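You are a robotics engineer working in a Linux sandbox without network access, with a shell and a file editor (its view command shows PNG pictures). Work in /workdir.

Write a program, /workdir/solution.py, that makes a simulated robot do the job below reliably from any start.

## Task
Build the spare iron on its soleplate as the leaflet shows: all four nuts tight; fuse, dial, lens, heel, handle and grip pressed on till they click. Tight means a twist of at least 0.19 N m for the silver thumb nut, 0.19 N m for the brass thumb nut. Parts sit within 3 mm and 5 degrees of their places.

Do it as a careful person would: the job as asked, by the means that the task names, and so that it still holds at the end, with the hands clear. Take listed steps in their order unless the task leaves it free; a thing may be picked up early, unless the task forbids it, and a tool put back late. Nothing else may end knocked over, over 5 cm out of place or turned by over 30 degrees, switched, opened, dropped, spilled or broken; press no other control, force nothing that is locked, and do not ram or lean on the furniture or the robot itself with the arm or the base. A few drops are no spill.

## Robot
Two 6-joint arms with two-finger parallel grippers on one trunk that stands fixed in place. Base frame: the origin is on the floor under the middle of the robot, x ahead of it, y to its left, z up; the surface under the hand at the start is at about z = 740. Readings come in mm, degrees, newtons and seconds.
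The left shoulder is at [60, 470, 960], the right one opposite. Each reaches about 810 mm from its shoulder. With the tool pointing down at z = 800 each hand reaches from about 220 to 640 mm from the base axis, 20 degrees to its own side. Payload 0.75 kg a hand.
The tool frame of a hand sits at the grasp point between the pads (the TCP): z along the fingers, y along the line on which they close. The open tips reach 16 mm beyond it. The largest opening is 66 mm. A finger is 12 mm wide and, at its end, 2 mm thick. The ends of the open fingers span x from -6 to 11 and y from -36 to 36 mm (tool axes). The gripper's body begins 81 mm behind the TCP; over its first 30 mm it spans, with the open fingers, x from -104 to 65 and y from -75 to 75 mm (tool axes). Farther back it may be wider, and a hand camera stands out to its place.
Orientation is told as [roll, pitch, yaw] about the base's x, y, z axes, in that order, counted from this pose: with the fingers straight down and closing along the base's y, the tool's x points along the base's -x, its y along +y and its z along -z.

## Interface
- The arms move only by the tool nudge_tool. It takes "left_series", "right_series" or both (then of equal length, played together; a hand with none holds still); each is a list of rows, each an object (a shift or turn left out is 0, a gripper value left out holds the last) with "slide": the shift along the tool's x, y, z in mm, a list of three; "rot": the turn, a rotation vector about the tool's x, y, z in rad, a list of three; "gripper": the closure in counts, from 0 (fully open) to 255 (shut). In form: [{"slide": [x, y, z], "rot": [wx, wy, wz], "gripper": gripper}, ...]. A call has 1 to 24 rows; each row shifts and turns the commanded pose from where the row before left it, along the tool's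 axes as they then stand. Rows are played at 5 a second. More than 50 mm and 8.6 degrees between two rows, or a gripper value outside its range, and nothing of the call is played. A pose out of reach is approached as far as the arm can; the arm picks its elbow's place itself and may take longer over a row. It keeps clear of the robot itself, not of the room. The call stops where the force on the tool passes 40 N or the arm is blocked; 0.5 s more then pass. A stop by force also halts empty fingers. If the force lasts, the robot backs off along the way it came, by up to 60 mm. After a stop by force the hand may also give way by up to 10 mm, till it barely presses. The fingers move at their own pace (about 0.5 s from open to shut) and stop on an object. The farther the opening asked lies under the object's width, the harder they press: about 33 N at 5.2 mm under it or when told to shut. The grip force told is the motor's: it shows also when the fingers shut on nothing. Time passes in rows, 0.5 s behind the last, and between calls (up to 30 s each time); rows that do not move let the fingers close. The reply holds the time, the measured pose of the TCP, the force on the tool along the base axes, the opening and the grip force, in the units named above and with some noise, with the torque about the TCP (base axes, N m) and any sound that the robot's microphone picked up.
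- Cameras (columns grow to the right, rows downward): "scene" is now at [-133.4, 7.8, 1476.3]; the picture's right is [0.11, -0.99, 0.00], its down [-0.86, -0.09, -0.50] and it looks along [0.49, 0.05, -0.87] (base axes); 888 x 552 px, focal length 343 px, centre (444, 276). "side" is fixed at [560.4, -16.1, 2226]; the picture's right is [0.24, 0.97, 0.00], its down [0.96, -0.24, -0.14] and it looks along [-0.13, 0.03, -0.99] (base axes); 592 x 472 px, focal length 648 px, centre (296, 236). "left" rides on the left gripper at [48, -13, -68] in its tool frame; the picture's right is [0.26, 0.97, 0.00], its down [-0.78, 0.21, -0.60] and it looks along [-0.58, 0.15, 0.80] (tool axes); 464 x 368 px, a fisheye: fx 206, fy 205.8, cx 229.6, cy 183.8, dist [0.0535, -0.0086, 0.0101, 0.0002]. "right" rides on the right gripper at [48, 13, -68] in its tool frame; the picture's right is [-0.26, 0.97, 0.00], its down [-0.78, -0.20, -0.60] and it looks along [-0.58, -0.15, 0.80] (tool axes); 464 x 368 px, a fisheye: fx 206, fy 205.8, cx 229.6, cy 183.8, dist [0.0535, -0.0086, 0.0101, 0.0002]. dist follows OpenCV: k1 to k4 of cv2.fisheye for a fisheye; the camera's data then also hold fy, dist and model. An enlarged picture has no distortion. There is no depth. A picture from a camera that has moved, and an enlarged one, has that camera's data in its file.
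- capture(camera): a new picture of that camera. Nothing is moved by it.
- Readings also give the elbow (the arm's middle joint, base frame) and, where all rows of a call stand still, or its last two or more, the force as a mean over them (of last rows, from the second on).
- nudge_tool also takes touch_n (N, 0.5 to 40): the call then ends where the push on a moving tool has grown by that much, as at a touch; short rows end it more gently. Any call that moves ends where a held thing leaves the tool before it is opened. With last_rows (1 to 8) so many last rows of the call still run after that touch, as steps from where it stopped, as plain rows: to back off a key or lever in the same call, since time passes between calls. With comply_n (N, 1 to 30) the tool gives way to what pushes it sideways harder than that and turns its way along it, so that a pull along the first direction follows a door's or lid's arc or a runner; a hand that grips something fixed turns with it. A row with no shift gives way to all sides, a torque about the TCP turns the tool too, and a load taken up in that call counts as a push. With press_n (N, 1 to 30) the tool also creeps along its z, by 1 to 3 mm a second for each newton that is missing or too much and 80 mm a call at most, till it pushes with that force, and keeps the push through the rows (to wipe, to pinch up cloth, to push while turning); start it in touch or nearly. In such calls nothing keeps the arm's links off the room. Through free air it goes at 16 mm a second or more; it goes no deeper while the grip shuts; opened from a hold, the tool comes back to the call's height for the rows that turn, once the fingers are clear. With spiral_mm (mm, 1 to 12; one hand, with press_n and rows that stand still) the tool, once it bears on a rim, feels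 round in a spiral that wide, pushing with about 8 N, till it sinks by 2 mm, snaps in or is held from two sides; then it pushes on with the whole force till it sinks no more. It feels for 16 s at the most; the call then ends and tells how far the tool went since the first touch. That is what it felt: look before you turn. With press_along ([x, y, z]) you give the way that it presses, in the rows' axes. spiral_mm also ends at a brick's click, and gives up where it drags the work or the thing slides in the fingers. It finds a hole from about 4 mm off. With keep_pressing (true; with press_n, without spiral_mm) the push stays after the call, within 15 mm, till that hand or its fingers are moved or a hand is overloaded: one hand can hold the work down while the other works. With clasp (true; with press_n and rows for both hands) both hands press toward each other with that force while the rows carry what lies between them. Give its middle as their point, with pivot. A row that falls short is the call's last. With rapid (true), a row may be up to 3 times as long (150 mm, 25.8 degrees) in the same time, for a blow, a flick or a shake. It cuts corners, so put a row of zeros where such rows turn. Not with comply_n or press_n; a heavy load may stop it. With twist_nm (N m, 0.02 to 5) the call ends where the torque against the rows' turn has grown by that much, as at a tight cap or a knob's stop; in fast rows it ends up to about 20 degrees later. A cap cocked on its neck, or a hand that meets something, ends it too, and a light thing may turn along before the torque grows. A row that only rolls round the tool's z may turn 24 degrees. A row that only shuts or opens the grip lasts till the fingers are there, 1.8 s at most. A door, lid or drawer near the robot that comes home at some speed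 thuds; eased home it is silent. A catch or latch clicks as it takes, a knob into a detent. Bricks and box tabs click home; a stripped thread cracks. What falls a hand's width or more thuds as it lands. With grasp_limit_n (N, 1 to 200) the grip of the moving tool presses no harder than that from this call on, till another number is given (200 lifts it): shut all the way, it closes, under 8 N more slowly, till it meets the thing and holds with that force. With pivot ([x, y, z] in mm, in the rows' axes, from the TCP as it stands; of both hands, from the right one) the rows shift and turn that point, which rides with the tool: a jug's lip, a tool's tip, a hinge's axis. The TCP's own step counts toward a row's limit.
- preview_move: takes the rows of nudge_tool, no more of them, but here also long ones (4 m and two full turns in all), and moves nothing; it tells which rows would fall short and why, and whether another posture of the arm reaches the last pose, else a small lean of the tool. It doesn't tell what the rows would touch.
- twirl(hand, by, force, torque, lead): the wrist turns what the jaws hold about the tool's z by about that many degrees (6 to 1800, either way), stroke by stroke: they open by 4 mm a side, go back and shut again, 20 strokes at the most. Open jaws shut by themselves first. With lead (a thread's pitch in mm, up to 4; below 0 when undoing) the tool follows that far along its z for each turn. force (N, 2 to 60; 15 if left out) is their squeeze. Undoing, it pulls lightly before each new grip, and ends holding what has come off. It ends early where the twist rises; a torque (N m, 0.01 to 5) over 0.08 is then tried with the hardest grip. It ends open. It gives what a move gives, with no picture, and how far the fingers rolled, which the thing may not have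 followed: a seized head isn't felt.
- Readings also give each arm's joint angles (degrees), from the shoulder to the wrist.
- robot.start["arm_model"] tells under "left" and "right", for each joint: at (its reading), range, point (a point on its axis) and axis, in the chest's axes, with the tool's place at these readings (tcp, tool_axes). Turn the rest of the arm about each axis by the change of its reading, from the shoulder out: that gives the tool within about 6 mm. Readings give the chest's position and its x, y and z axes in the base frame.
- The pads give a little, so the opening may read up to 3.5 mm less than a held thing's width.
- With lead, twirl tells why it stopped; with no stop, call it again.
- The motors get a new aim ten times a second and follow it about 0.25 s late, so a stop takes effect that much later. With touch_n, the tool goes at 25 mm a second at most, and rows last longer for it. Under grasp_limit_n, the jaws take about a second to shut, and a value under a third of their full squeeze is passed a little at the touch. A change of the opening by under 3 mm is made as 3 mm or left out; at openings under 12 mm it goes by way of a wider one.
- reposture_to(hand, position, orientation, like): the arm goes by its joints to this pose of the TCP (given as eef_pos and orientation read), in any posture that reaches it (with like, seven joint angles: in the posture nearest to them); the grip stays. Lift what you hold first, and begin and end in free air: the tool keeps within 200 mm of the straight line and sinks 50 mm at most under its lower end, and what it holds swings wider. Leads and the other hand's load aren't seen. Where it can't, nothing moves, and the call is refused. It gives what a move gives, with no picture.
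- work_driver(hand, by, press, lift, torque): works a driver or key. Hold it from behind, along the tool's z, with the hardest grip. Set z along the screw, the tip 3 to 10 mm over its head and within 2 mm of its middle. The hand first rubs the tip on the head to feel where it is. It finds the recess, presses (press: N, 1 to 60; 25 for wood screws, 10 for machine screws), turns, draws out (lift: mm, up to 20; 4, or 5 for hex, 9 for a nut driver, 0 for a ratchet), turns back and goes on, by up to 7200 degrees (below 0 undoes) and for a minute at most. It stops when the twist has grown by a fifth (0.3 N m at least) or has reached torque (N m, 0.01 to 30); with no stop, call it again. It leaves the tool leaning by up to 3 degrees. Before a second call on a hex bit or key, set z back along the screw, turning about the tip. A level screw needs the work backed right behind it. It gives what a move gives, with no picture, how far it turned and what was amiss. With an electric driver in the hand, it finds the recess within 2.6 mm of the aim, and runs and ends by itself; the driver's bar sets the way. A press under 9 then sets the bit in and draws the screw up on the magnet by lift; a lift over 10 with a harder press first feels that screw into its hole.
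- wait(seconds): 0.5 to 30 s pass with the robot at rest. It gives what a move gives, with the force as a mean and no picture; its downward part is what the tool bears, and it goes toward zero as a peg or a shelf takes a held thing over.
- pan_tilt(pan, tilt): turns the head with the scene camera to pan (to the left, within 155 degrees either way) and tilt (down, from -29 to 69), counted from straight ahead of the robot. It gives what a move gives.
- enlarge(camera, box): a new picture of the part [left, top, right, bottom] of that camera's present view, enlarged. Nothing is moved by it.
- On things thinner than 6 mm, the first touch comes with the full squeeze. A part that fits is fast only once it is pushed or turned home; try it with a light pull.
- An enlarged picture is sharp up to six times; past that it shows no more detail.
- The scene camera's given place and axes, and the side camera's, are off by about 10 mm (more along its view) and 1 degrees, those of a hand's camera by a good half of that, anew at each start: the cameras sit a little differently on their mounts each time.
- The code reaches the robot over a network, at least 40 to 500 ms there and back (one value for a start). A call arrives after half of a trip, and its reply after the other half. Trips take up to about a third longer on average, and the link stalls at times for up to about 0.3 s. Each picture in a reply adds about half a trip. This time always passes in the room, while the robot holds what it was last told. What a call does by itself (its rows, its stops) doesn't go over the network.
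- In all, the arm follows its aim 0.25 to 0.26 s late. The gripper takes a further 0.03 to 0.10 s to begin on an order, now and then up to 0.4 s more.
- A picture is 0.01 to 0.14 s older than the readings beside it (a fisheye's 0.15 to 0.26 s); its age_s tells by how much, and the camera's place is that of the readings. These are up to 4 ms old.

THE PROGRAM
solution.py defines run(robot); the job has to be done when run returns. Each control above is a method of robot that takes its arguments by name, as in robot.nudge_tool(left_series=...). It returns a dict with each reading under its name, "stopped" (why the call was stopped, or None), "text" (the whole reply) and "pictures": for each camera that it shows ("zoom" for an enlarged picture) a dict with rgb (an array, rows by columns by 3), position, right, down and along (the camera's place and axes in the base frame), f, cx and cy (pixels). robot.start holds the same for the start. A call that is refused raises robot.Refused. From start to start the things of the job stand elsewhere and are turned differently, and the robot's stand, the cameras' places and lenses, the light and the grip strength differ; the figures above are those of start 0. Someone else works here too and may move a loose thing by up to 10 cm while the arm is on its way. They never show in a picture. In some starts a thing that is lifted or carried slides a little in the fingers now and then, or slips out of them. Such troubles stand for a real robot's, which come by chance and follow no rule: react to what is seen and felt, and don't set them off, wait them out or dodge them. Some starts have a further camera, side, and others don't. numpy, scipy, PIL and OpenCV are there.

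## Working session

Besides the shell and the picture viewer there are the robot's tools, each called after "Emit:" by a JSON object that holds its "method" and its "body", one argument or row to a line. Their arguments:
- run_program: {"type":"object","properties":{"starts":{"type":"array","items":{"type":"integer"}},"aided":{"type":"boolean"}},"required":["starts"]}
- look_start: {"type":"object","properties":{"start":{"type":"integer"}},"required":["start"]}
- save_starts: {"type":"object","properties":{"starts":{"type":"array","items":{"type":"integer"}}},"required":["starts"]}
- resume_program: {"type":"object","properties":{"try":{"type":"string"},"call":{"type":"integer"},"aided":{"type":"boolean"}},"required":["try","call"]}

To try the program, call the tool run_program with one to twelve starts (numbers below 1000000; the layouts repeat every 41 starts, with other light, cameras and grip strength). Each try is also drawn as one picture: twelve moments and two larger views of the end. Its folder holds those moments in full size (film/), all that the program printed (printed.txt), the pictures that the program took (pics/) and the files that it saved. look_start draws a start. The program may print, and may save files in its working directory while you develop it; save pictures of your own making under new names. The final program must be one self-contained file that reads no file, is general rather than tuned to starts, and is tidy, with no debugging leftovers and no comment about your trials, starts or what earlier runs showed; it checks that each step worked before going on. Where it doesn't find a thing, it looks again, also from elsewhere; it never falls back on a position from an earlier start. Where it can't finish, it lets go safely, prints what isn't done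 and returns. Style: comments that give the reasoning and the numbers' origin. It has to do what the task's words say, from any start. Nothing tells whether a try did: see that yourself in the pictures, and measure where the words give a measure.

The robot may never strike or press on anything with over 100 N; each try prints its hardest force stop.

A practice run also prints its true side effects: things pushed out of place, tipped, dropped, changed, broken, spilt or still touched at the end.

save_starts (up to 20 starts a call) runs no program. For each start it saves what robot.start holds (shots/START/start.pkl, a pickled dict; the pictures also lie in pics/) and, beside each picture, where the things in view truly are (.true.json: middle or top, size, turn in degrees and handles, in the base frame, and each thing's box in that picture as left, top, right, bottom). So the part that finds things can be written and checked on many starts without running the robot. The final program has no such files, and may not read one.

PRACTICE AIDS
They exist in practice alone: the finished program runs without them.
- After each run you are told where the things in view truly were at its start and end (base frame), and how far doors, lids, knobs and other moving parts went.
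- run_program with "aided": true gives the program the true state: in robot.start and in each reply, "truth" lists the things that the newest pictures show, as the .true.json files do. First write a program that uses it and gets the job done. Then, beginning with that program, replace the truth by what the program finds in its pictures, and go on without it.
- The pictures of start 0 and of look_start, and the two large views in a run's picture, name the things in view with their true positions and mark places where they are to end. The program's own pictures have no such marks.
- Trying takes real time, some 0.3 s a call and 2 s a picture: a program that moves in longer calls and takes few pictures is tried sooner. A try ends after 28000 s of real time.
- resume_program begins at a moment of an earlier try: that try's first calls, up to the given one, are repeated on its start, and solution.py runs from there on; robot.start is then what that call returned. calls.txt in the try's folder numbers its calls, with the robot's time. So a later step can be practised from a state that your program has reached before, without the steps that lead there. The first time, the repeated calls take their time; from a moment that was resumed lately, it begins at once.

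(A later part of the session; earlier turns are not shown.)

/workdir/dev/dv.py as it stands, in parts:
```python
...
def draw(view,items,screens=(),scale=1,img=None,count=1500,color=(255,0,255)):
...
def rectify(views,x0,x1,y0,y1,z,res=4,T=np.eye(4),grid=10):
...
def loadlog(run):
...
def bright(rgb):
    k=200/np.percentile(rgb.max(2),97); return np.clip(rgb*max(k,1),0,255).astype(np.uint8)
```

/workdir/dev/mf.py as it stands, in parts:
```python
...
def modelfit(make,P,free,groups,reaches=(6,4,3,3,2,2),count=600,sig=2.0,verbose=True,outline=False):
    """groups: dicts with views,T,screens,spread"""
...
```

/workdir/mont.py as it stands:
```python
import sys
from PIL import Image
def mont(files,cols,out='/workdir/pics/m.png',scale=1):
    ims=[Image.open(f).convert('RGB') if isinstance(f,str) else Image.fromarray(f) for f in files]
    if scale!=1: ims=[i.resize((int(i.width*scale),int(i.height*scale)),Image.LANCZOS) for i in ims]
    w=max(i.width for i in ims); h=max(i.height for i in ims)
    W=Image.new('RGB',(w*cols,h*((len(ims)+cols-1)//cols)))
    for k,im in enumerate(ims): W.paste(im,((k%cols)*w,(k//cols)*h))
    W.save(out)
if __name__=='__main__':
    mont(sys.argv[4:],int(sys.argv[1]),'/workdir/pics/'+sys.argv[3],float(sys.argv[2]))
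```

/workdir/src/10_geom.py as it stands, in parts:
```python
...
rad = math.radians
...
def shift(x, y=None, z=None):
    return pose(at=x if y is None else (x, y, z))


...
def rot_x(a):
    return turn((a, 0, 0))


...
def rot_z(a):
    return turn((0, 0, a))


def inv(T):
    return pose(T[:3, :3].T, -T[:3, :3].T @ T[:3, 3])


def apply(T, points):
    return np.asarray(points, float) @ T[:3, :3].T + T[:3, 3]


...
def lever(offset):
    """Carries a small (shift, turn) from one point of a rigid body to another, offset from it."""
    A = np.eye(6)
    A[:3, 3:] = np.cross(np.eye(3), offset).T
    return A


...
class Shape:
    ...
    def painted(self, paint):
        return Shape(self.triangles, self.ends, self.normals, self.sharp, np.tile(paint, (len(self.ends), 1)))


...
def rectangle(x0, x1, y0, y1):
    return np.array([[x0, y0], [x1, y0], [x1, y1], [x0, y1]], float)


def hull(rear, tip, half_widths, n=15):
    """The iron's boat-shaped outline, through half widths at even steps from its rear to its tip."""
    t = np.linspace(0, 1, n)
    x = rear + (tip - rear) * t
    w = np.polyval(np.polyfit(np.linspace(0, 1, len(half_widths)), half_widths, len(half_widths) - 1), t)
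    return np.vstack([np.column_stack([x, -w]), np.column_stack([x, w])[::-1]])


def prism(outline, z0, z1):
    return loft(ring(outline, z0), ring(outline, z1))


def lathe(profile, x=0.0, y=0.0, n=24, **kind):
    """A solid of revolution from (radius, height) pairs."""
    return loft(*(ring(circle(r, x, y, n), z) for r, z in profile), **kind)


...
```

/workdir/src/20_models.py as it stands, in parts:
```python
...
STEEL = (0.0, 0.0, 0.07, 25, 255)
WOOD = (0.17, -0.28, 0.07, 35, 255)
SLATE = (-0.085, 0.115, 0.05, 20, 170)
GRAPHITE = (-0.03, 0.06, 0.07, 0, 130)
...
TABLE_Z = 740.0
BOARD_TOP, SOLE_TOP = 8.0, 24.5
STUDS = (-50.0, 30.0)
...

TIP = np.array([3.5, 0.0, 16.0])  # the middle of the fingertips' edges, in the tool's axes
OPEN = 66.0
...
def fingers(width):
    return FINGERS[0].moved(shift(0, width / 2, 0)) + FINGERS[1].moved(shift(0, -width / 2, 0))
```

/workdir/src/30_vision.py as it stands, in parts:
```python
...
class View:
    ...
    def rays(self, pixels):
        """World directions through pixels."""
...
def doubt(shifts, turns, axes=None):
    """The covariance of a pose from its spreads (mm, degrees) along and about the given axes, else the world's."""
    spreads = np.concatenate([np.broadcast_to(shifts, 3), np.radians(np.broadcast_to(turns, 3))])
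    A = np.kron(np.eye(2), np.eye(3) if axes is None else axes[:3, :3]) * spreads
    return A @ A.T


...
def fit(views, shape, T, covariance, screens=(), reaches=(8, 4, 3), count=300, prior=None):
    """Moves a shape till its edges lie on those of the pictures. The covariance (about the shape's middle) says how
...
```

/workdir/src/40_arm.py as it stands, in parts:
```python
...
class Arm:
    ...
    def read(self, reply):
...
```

View /workdir/pics/n10.png

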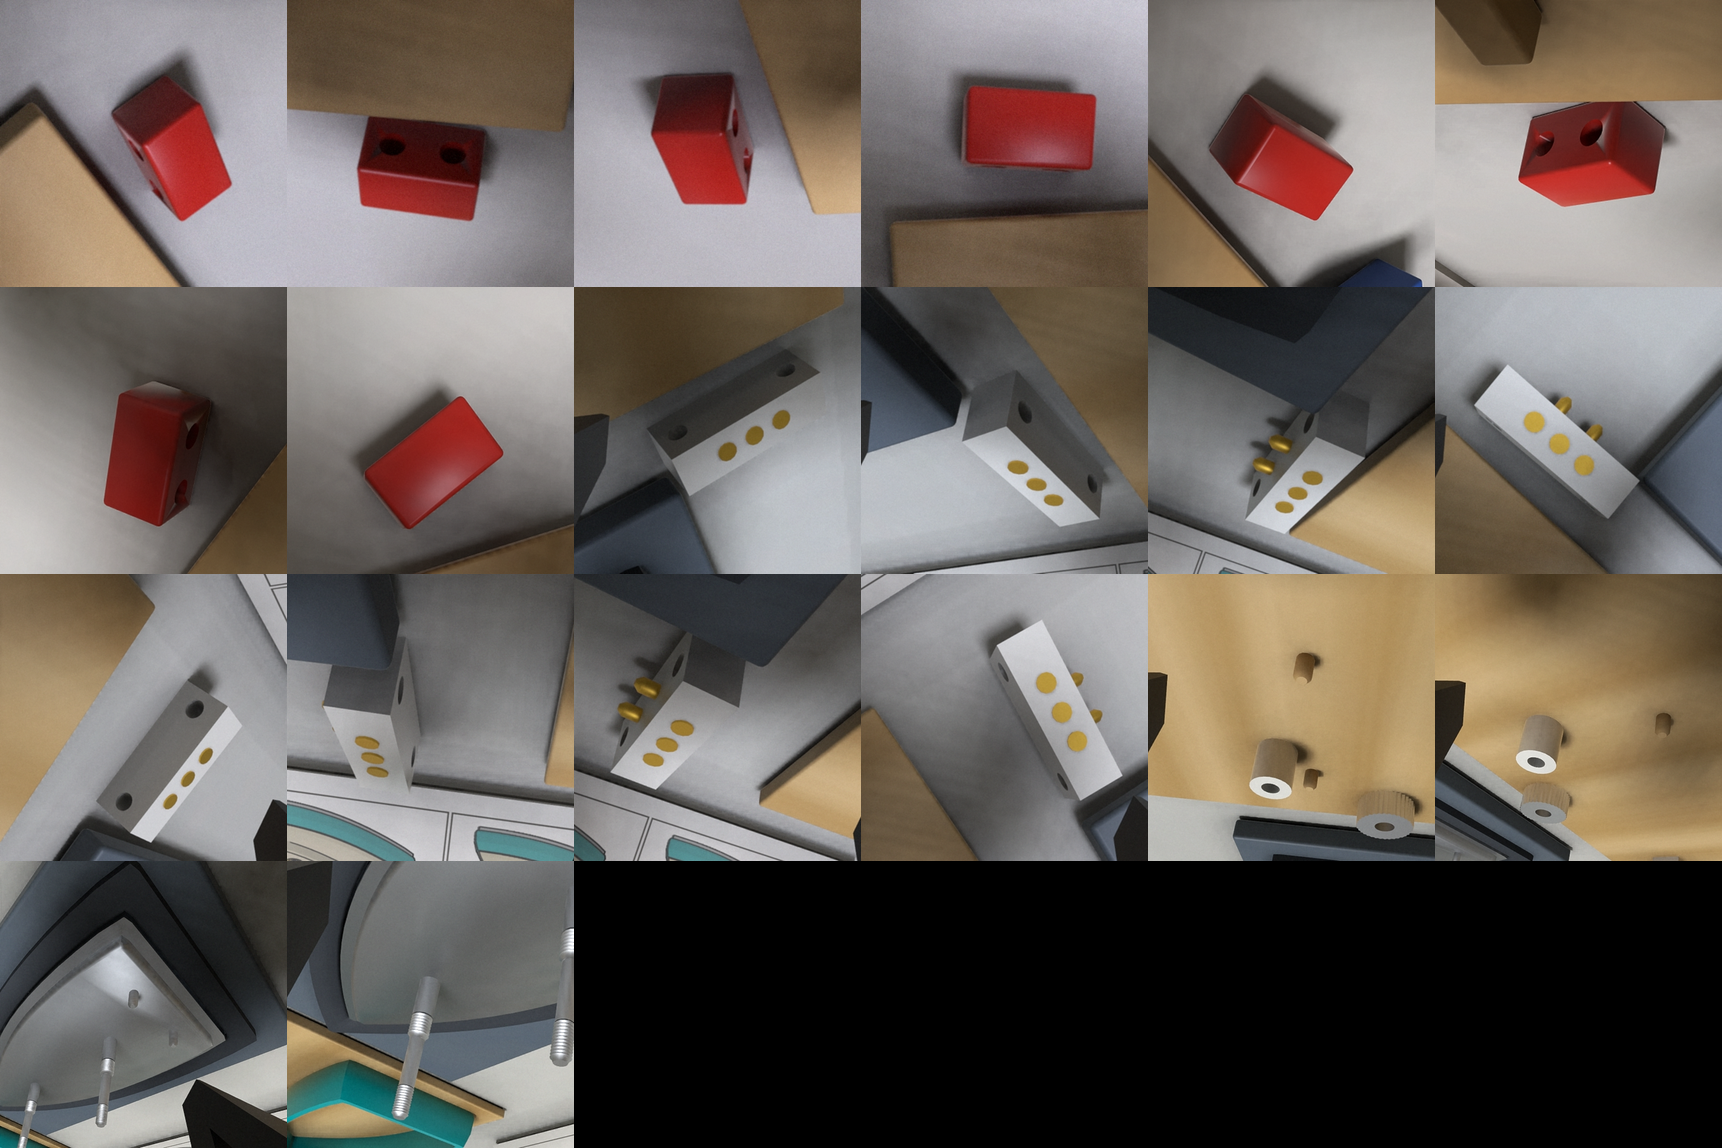

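```bash
cd /workdir/dev && export OMP_NUM_THREADS=1 OPENBLAS_NUM_THREADS=1; cat > b1.py <<'EOF'
from mf import *
P=dict(bx0=-128,bx1=127.5,by=79.7,bz=12.3, r0=-112.6,r1=121.2,ra=59.3,rb=64.2,rc=59,rd=39.3,re=1.2,rz=16.5,
 l0=-99.7,l1=98.2,la=47.3,lb=51,lc=47.1,ld=31.5,le=1.3,lz=18.7, t0=-94.1,t1=89,ta=41.9,tb=45.7,tc=41.8,td=27.5,te=.6,tz=24.5,
 s0=-50,s1=30,sr=4,sz=47.5,ur=2.9,uz=83.5,px=-82,py=18,pr=2.3,pz=34.3,Lx0=-455,Lx1=-155,Rx0=155,Rx1=455,Y0=-185,Y1=144.5,oz=8,
 i0=-100.5,i1=100.5,ia=48,ib=52,ic=48,id=32.5,ie=1.3)
def bench(P):
    g=type('G',(),P)
    st=[(g.sr,g.tz),(g.sr,g.sz),(g.ur,g.sz+1.5),(g.ur,g.uz-1.5),(g.ur-1.1,g.uz)]
    pin=[(g.pr,g.tz),(g.pr,g.pz-2),(g.pr-1,g.pz)]
    return (prism(rectangle(g.bx0,g.bx1,-g.by,g.by),0,g.bz).painted(SLATE)
      +prism(hull(g.r0,g.r1,(g.ra,g.rb,g.rc,g.rd,g.re)),g.bz,g.rz).painted(GRAPHITE)
      +(prism(hull(g.l0,g.l1,(g.la,g.lb,g.lc,g.ld,g.le)),g.rz,g.lz)+prism(hull(g.t0,g.t1,(g.ta,g.tb,g.tc,g.td,g.te)),g.lz,g.tz)
      +lathe(st,g.s0,0,12)+lathe(st,g.s1,0,12)+lathe(pin,g.px,-g.py,8)+lathe(pin,g.px,g.py,8)).painted(STEEL)
      +(prism(rectangle(g.Lx0,g.Lx1,g.Y0,g.Y1),0,g.oz)+prism(rectangle(g.Rx0,g.Rx1,g.Y0,g.Y1),0,g.oz)).painted(WOOD))
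if __name__=='__main__':
    groups=[]
    for s in (0,33,37,9,39,30,7,8,10,11):
        L=loadlog('011_start%d'%s); g=None
        for e in L:
            if e['tag']=='cal':
                v=e['v']; mount=[m['mount'] for m in L if m['tag']=='mount' and m['side']==e['side']][0]
                v.screens=[(fingers(e['width']),v.T@inv(mount))]
                g=dict(views=[v],T=np.eye(4),spread=(1.5,1.5,1.5,.01,.01,.01))
                if s==0 or len(groups)%3==0 or np.random.rand()<.3: groups.append(g)
            if e['tag']=='jig':
                e['v'].screens=g['views'][0].screens; g['views'].append(e['v'])
        if s in (0,33,37,9):
            tiles=[e['v'] for e in L if e['tag']=='tile']
            groups.append(dict(views=tiles,T=np.eye(4),spread=(8,8,8,.02,.02,.02)))
    print(len(groups))
    free=[k for k in P if k not in('s0','s1') and k[0]!='i']
    Q=modelfit(bench,P,free,groups,reaches=(4,3,2,2),count=700)
    pickle.dump(Q,open('benchP.pkl','wb'))
    S=bench(Q)
    ims=[]
    for g in groups[1:14]:
        for v in g['views'][1:]: ims.append(draw(v,[(S,g['T'])],v.screens,img=bright(v.rgb).copy(),count=700))
    mont([ims[i] for i in (0,1,4,5,12,13)],3,'/workdir/pics/n11.png',1.25)
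EOF
time python3 b1.py
```

```text
68
support [0.55 0.49 0.49 0.55 0.55 0.67 0.51 0.57 0.5  0.54 0.55 0.55 0.49 0.54 0.65 0.49 0.64 0.67 0.62 0.66 0.6  0.66 0.52 0.57 0.55 0.63 0.63 0.69 0.58 0.61 0.55 0.6  0.66 0.52 0.52 0.54 0.56 0.63 0.58
 0.41 0.51 0.49 0.46 0.49 0.48 0.55 0.53 0.36 0.43 0.47 0.52 0.59 0.6  0.63 0.58 0.54 0.62 0.55 0.43 0.59 0.69 0.56 0.46 0.51 0.42 0.51 0.54 0.58]
bx0=-128.50(0.09) bx1=126.77(0.10) by=79.54(0.05) bz=12.67(0.05) r0=-112.87(0.08) r1=120.81(0.22) ra=59.29(0.11) rb=64.29(0.05) rc=59.16(0.05) rd=39.54(0.08) re=1.29(0.19) rz=18.31(0.05) l0=-99.92(0.07) l1=98.07(0.16) la=47.32(0.11) lb=51.27(0.05) lc=47.25(0.04) ld=31.67(0.06) le=1.33(0.13) lz=19.01(0.06) t0=-94.30(0.08) t1=88.49(0.17) ta=41.76(0.12) tb=45.55(0.05) tc=41.85(0.04) td=27.76(0.07) te=0.71(0.16) tz=24.92(0.06) sr=3.89(0.03) sz=48.04(0.41) ur=2.85(0.02) uz=83.39(0.09) px=-81.91(0.09) py=17.97(0.07) pr=2.35(0.05) pz=34.35(0.17) Lx0=-455.29(0.27) Lx1=-156.04(0.10) Rx0=154.28(0.11) Rx1=453.49(0.28) Y0=-185.02(0.11) Y1=144.75(0.12) oz=6.87(0.04)
real	0m21.011s
user	0m20.410s
sys	0m0.571s
```

View /workdir/pics/n11.png

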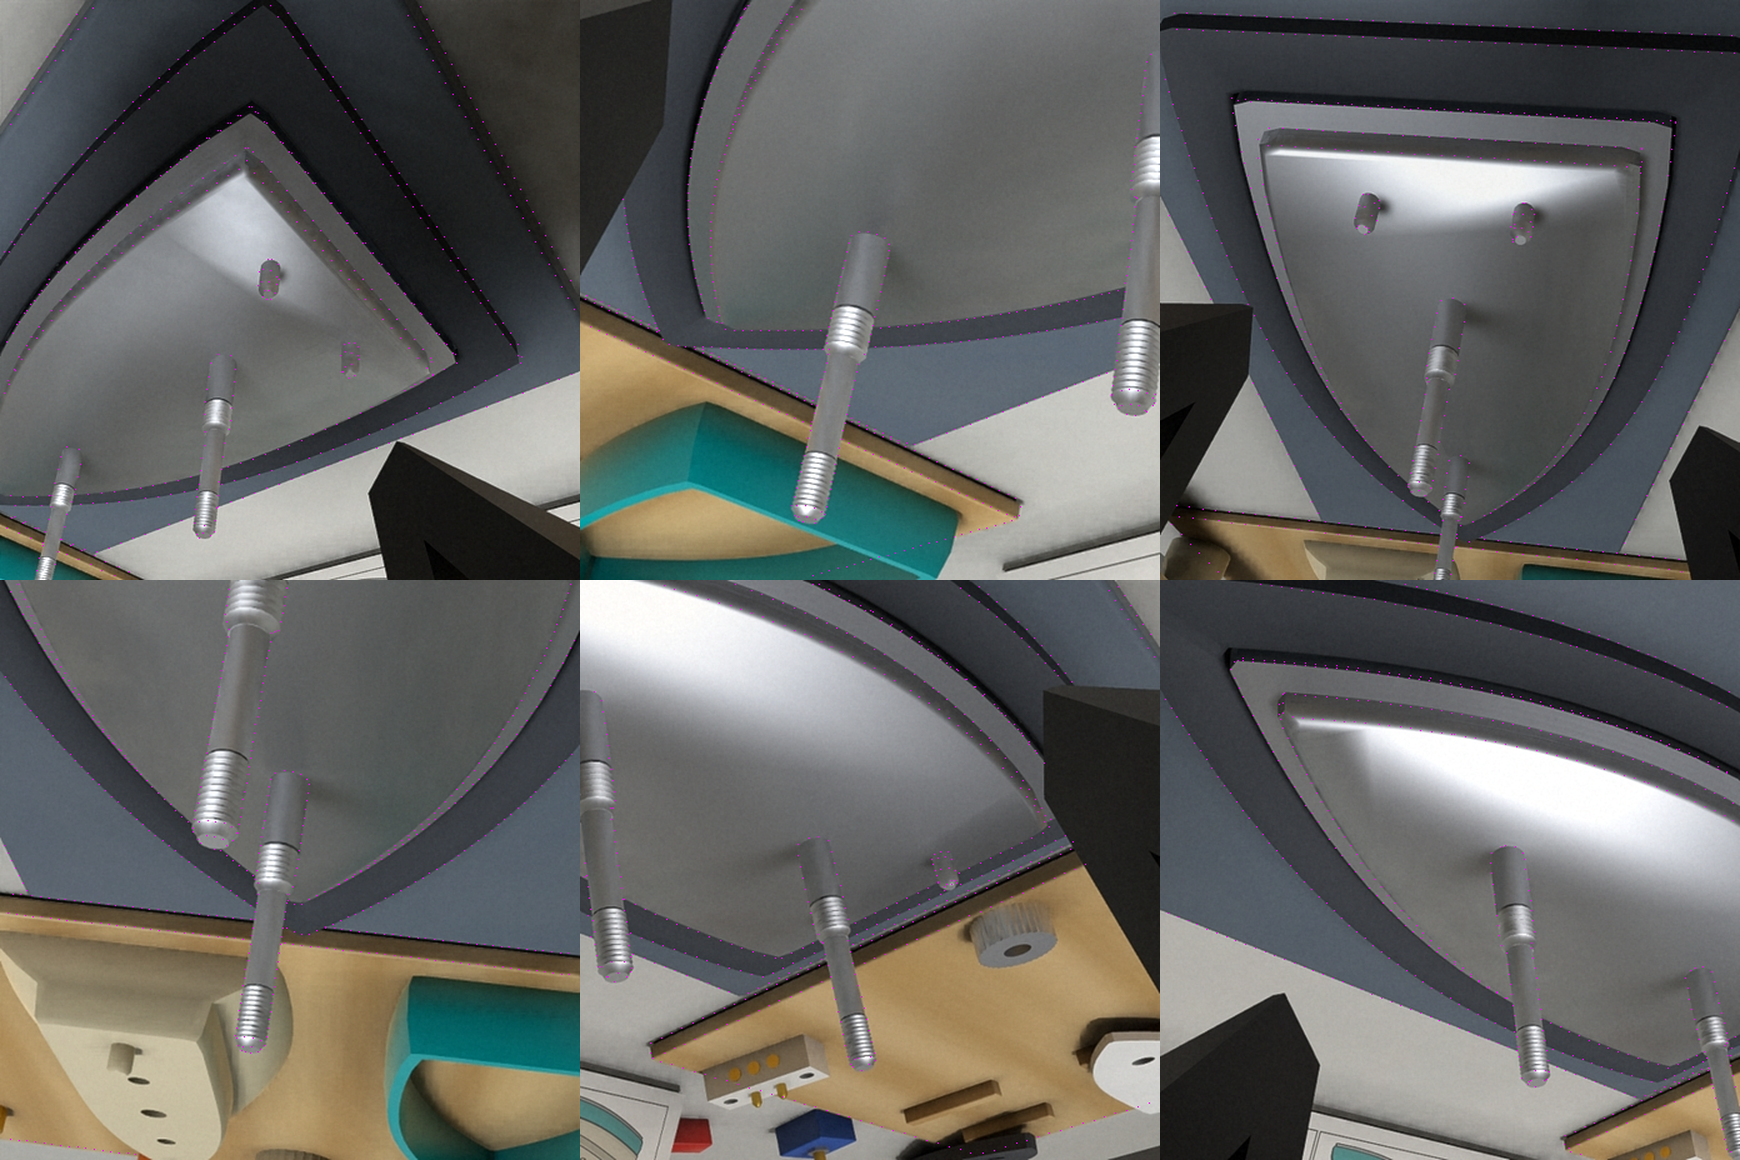

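```bash
cd /workdir && python3 - <<'EOF'
p='/workdir/src/20_models.py'; s=open(p).read()
a=s.index('BOARD_TOP, SOLE_TOP'); b=s.index('TIP = np.array')
s=s[:a]+'''BOARD_TOP, SOLE_TOP = 8.0, 25.8
STUDS = (-50.0, 30.0)
STUD_TOP = 84.2
STUD = [(3.9, SOLE_TOP), (3.9, 48.8), (2.85, 50.3), (2.85, 82.7), (1.75, STUD_TOP)]
PIN = [(2.35, SOLE_TOP), (2.35, 33.2), (1.35, 35.2)]
# The boards' and the jig's edges are rounded, and seem to lie 0.4 mm inside them.
BOARDS = [(-455.4, -156.1, -184.9, 144.8), (154.3, 453.6, -184.9, 144.8)]
JIG = (prism(rectangle(-128.5, 126.8, -79.55, 79.55), 0.7, 13.5).painted(SLATE)
       + prism(hull(-112.9, 120.8, (59.3, 64.3, 59.15, 39.55, 1.3)), 13.5, 19.1).painted(GRAPHITE))
SOLE = (prism(hull(-99.9, 98.1, (47.3, 51.25, 47.25, 31.7, 1.3)), 19.1, 19.8)
        + prism(hull(-94.3, 88.5, (41.8, 45.55, 41.85, 27.75, 0.7)), 19.8, SOLE_TOP)
        + lathe(STUD, STUDS[0], 0, 12) + lathe(STUD, STUDS[1], 0, 12)
        + lathe(PIN, -82, -18, 8) + lathe(PIN, -82, 18, 8)).painted(STEEL)
BENCH = JIG + SOLE + (prism(rectangle(*BOARDS[0]), 0.7, 7.65) + prism(rectangle(*BOARDS[1]), 0.7, 7.65)).painted(WOOD)

'''+s[b:]
open(p,'w').write(s)
EOF
cd dev; export OMP_NUM_THREADS=1 OPENBLAS_NUM_THREADS=1; cat > b2.py <<'EOF'
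from dv import *
def partviews(run='011_start0'):
    L=loadlog(run); out=[]
    for k,e in enumerate(L):
        if e['tag']=='wide':
            w,z=e['v'],L[k+1]['v']; mount=[m['mount'] for m in L if m['tag']=='mount' and m['side']==e['side']][0]
            D=inv(w.T)@z.T; w.T=shift(0,0,.8)@w.T
            scr=[(fingers(e['width']),w.T@inv(mount))]
            cam=w.T[:3,3]; A=lever(BENCH.middle-cam); A=np.eye(6); A[:3,3:]=-np.array([[0,-1,0],[1,0,0],[0,0,0]])*0
            r=BENCH.middle-cam; A[:3,3:]=np.array([np.cross(x,r) for x in np.eye(3)]).T
            f=fit([w],BENCH,np.eye(4),A@doubt(1.5,.4)@A.T,scr,count=600)
            moved=apply(inv(f.T),cam)-cam
            w.T=inv(f.T)@w.T; z.T=w.T@D
            w.screens=z.screens=[(scr[0][0],w.T@inv(mount))]
            out.append(dict(name=e['name'],wide=w,zoom=z,sup=f.support,moved=moved,rot=np.degrees(f.step[3:]),side=e['side']))
    return out
if __name__=='__main__':
    V=partviews()
    for s in ('left','right'):
        m=np.array([np.r_[v['moved'],v['rot'],v['sup']] for v in V if v['side']==s]); print(m.mean(0),m.std(0))
    print(abs(lever([1,2,3])[:3,3:]-np.array([np.cross(x,[1,2,3]) for x in np.eye(3)]).T).max())
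    def vs(n): return [v['zoom'] for v in V if v['name']==n]
    h=vs('cream hood'); g=vs('grip'); d=vs('handle'); e=vs('heel')
    XZ=lambda y:shift(0,y,0)@rot_x(rad(90)); YZ=lambda x:shift(x,0,0)@rot_z(rad(90))@rot_x(rad(90))
    ims=[rectify([h[3]],155,375,-116,4,38,3.6),rectify([h[1]],155,375,-10,70,0,3.6,XZ(-56)),
         rectify([g[3]],-470,-250,-190,-110,20,3.6),rectify([d[3]],50,270,-230,-120,62,3.6),
         rectify([e[0]],20,160,-10,125,0,3.2,YZ(385)),rectify([e[3]],360,460,30,150,68,3.6)]
    mont([bright(i) for i in ims],2,'/workdir/pics/n12.png')
EOF
python3 b2.py
```

```text
[ 0.31 -0.32  0.35  0.11 -0.    0.    0.65] [0.57 0.46 0.45 0.11 0.11 0.08 0.05]
[-1.02 -0.01  0.03  0.03 -0.12 -0.04  0.6 ] [0.66 0.38 0.5  0.09 0.13 0.11 0.08]
0.0
```

View /workdir/pics/n12.png

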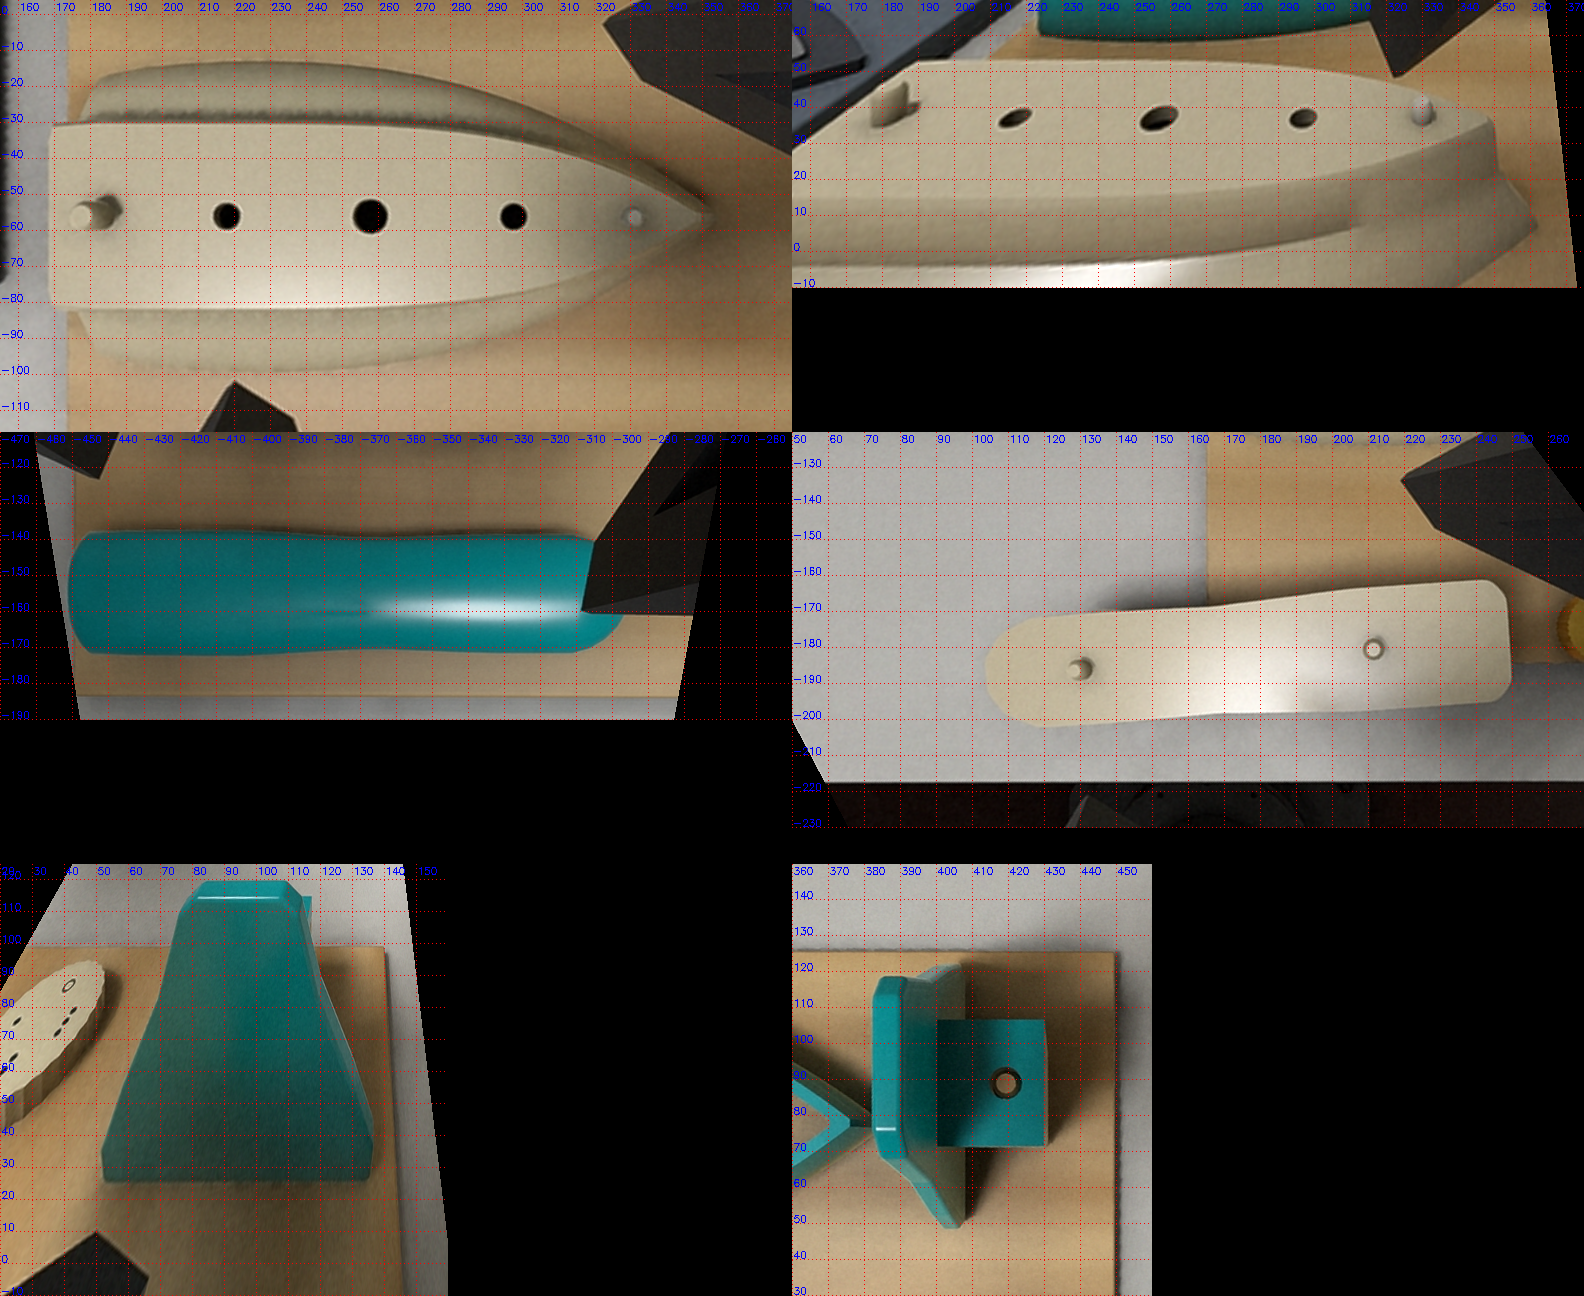

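```bash
cd /workdir/dev; export OMP_NUM_THREADS=1 OPENBLAS_NUM_THREADS=1; cat > b3.py <<'EOF'
from b2 import *
V=partviews()
def vs(n): return [v['zoom'] for v in V if v['name']==n]
def tri(views,row,pts):
    A=np.zeros((3,3)); b=np.zeros(3); R=[]
    for k,(x,y) in pts.items():
        v=views[k]; d=v.rays(np.array([(x-417*k)/.899,(y-417*row)/.899])); M=np.eye(3)-np.outer(d,d); A+=M; b+=M@v.T[:3,3]; R.append((M,v.T[:3,3]))
    p=np.linalg.solve(A,b); return p,round(max(np.linalg.norm(M@(p-c)) for M,c in R),1)
e=vs('heel'); d=vs('handle')
print('hole',tri(e,3,{1:(600,1502),2:(1062,1489),3:(1478,1482)}))
print('lug corner +x +y',tri(e,3,{1:(572,1524),2:(1002,1475)}),tri(e,3,{1:(557,1497),2:(1105,1465),3:(1516,1522)}),tri(e,3,{1:(572,1524),3:(1499,1430)}),tri(e,3,{1:(597,1477),2:(1006,1480),3:(1499,1430)}))
print('post foot',tri(e,3,{1:(583,1358),2:(996,1361)}),tri(e,3,{1:(583,1358),2:(1079,1336)}))
print('plate top',tri(e,3,{0:(268,1435),3:(1380,1430)}),tri(e,3,{0:(268,1533),3:(1400,1540)}),tri(e,3,{0:(268,1435),3:(1400,1540)}),tri(e,3,{0:(268,1533),3:(1380,1430)}))
print('pegs',tri(d,2,{0:(73,1066),1:(574,1132),2:(1088,1110),3:(1521,1109)}),tri(d,2,{0:(191,1164),1:(680,1161),2:(1009,1167),3:(1385,1034)}))
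XZ=lambda y:shift(0,y,0)@rot_x(rad(90)); YZ=lambda x:shift(x,0,0)@rot_z(rad(90))@rot_x(rad(90))
g=vs('grip'); s=vs('teal skirt'); h=vs('cream hood')
ims=[rectify([d[0]],80,280,-15,85,0,3.6,shift(170,-183,0)@rot_z(rad(4))@shift(-170,0,0)@XZ(0)),rectify([e[1]],360,460,-5,115,0,3.6,XZ(89)),rectify([g[0]],-200,-110,-5,45,0,6,YZ(-452)),
 rectify([e[2]],30,150,-5,115,0,3.6,YZ(398)),rectify([h[0]],-120,10,-5,55,0,5,YZ(168)),rectify([s[0]],20,150,-5,55,0,5,YZ(166))]
mont([bright(i) for i in ims],2,'/workdir/pics/n13.png')
EOF
python3 b3.py
```

```text
hole (array([419.15,  89.48,  64.36]), np.float64(0.4))
lug corner +x +y (array([422.9 , 111.26,  60.14]), np.float64(4.8)) (array([438.49,  73.63,  70.98]), np.float64(8.9)) (array([428.8 , 104.26,  69.36]), np.float64(2.9)) (array([421.77, 105.24,  52.02]), np.float64(13.2))
post foot (array([395.77, 112.11, -31.  ]), np.float64(6.3)) (array([429.04,  71.36,   9.12]), np.float64(0.6))
plate top (array([396.46, 106.34, 105.48]), np.float64(1.2)) (array([395.38,  74.72, 104.01]), np.float64(1.0)) (array([397.78,  88.69,  99.79]), np.float64(15.3)) (array([392.51,  93.44, 117.07]), np.float64(13.3))
pegs (array([ 211.28, -180.45,   63.56]), np.float64(0.8)) (array([ 127.19, -186.18,   53.21]), np.float64(4.2))
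```

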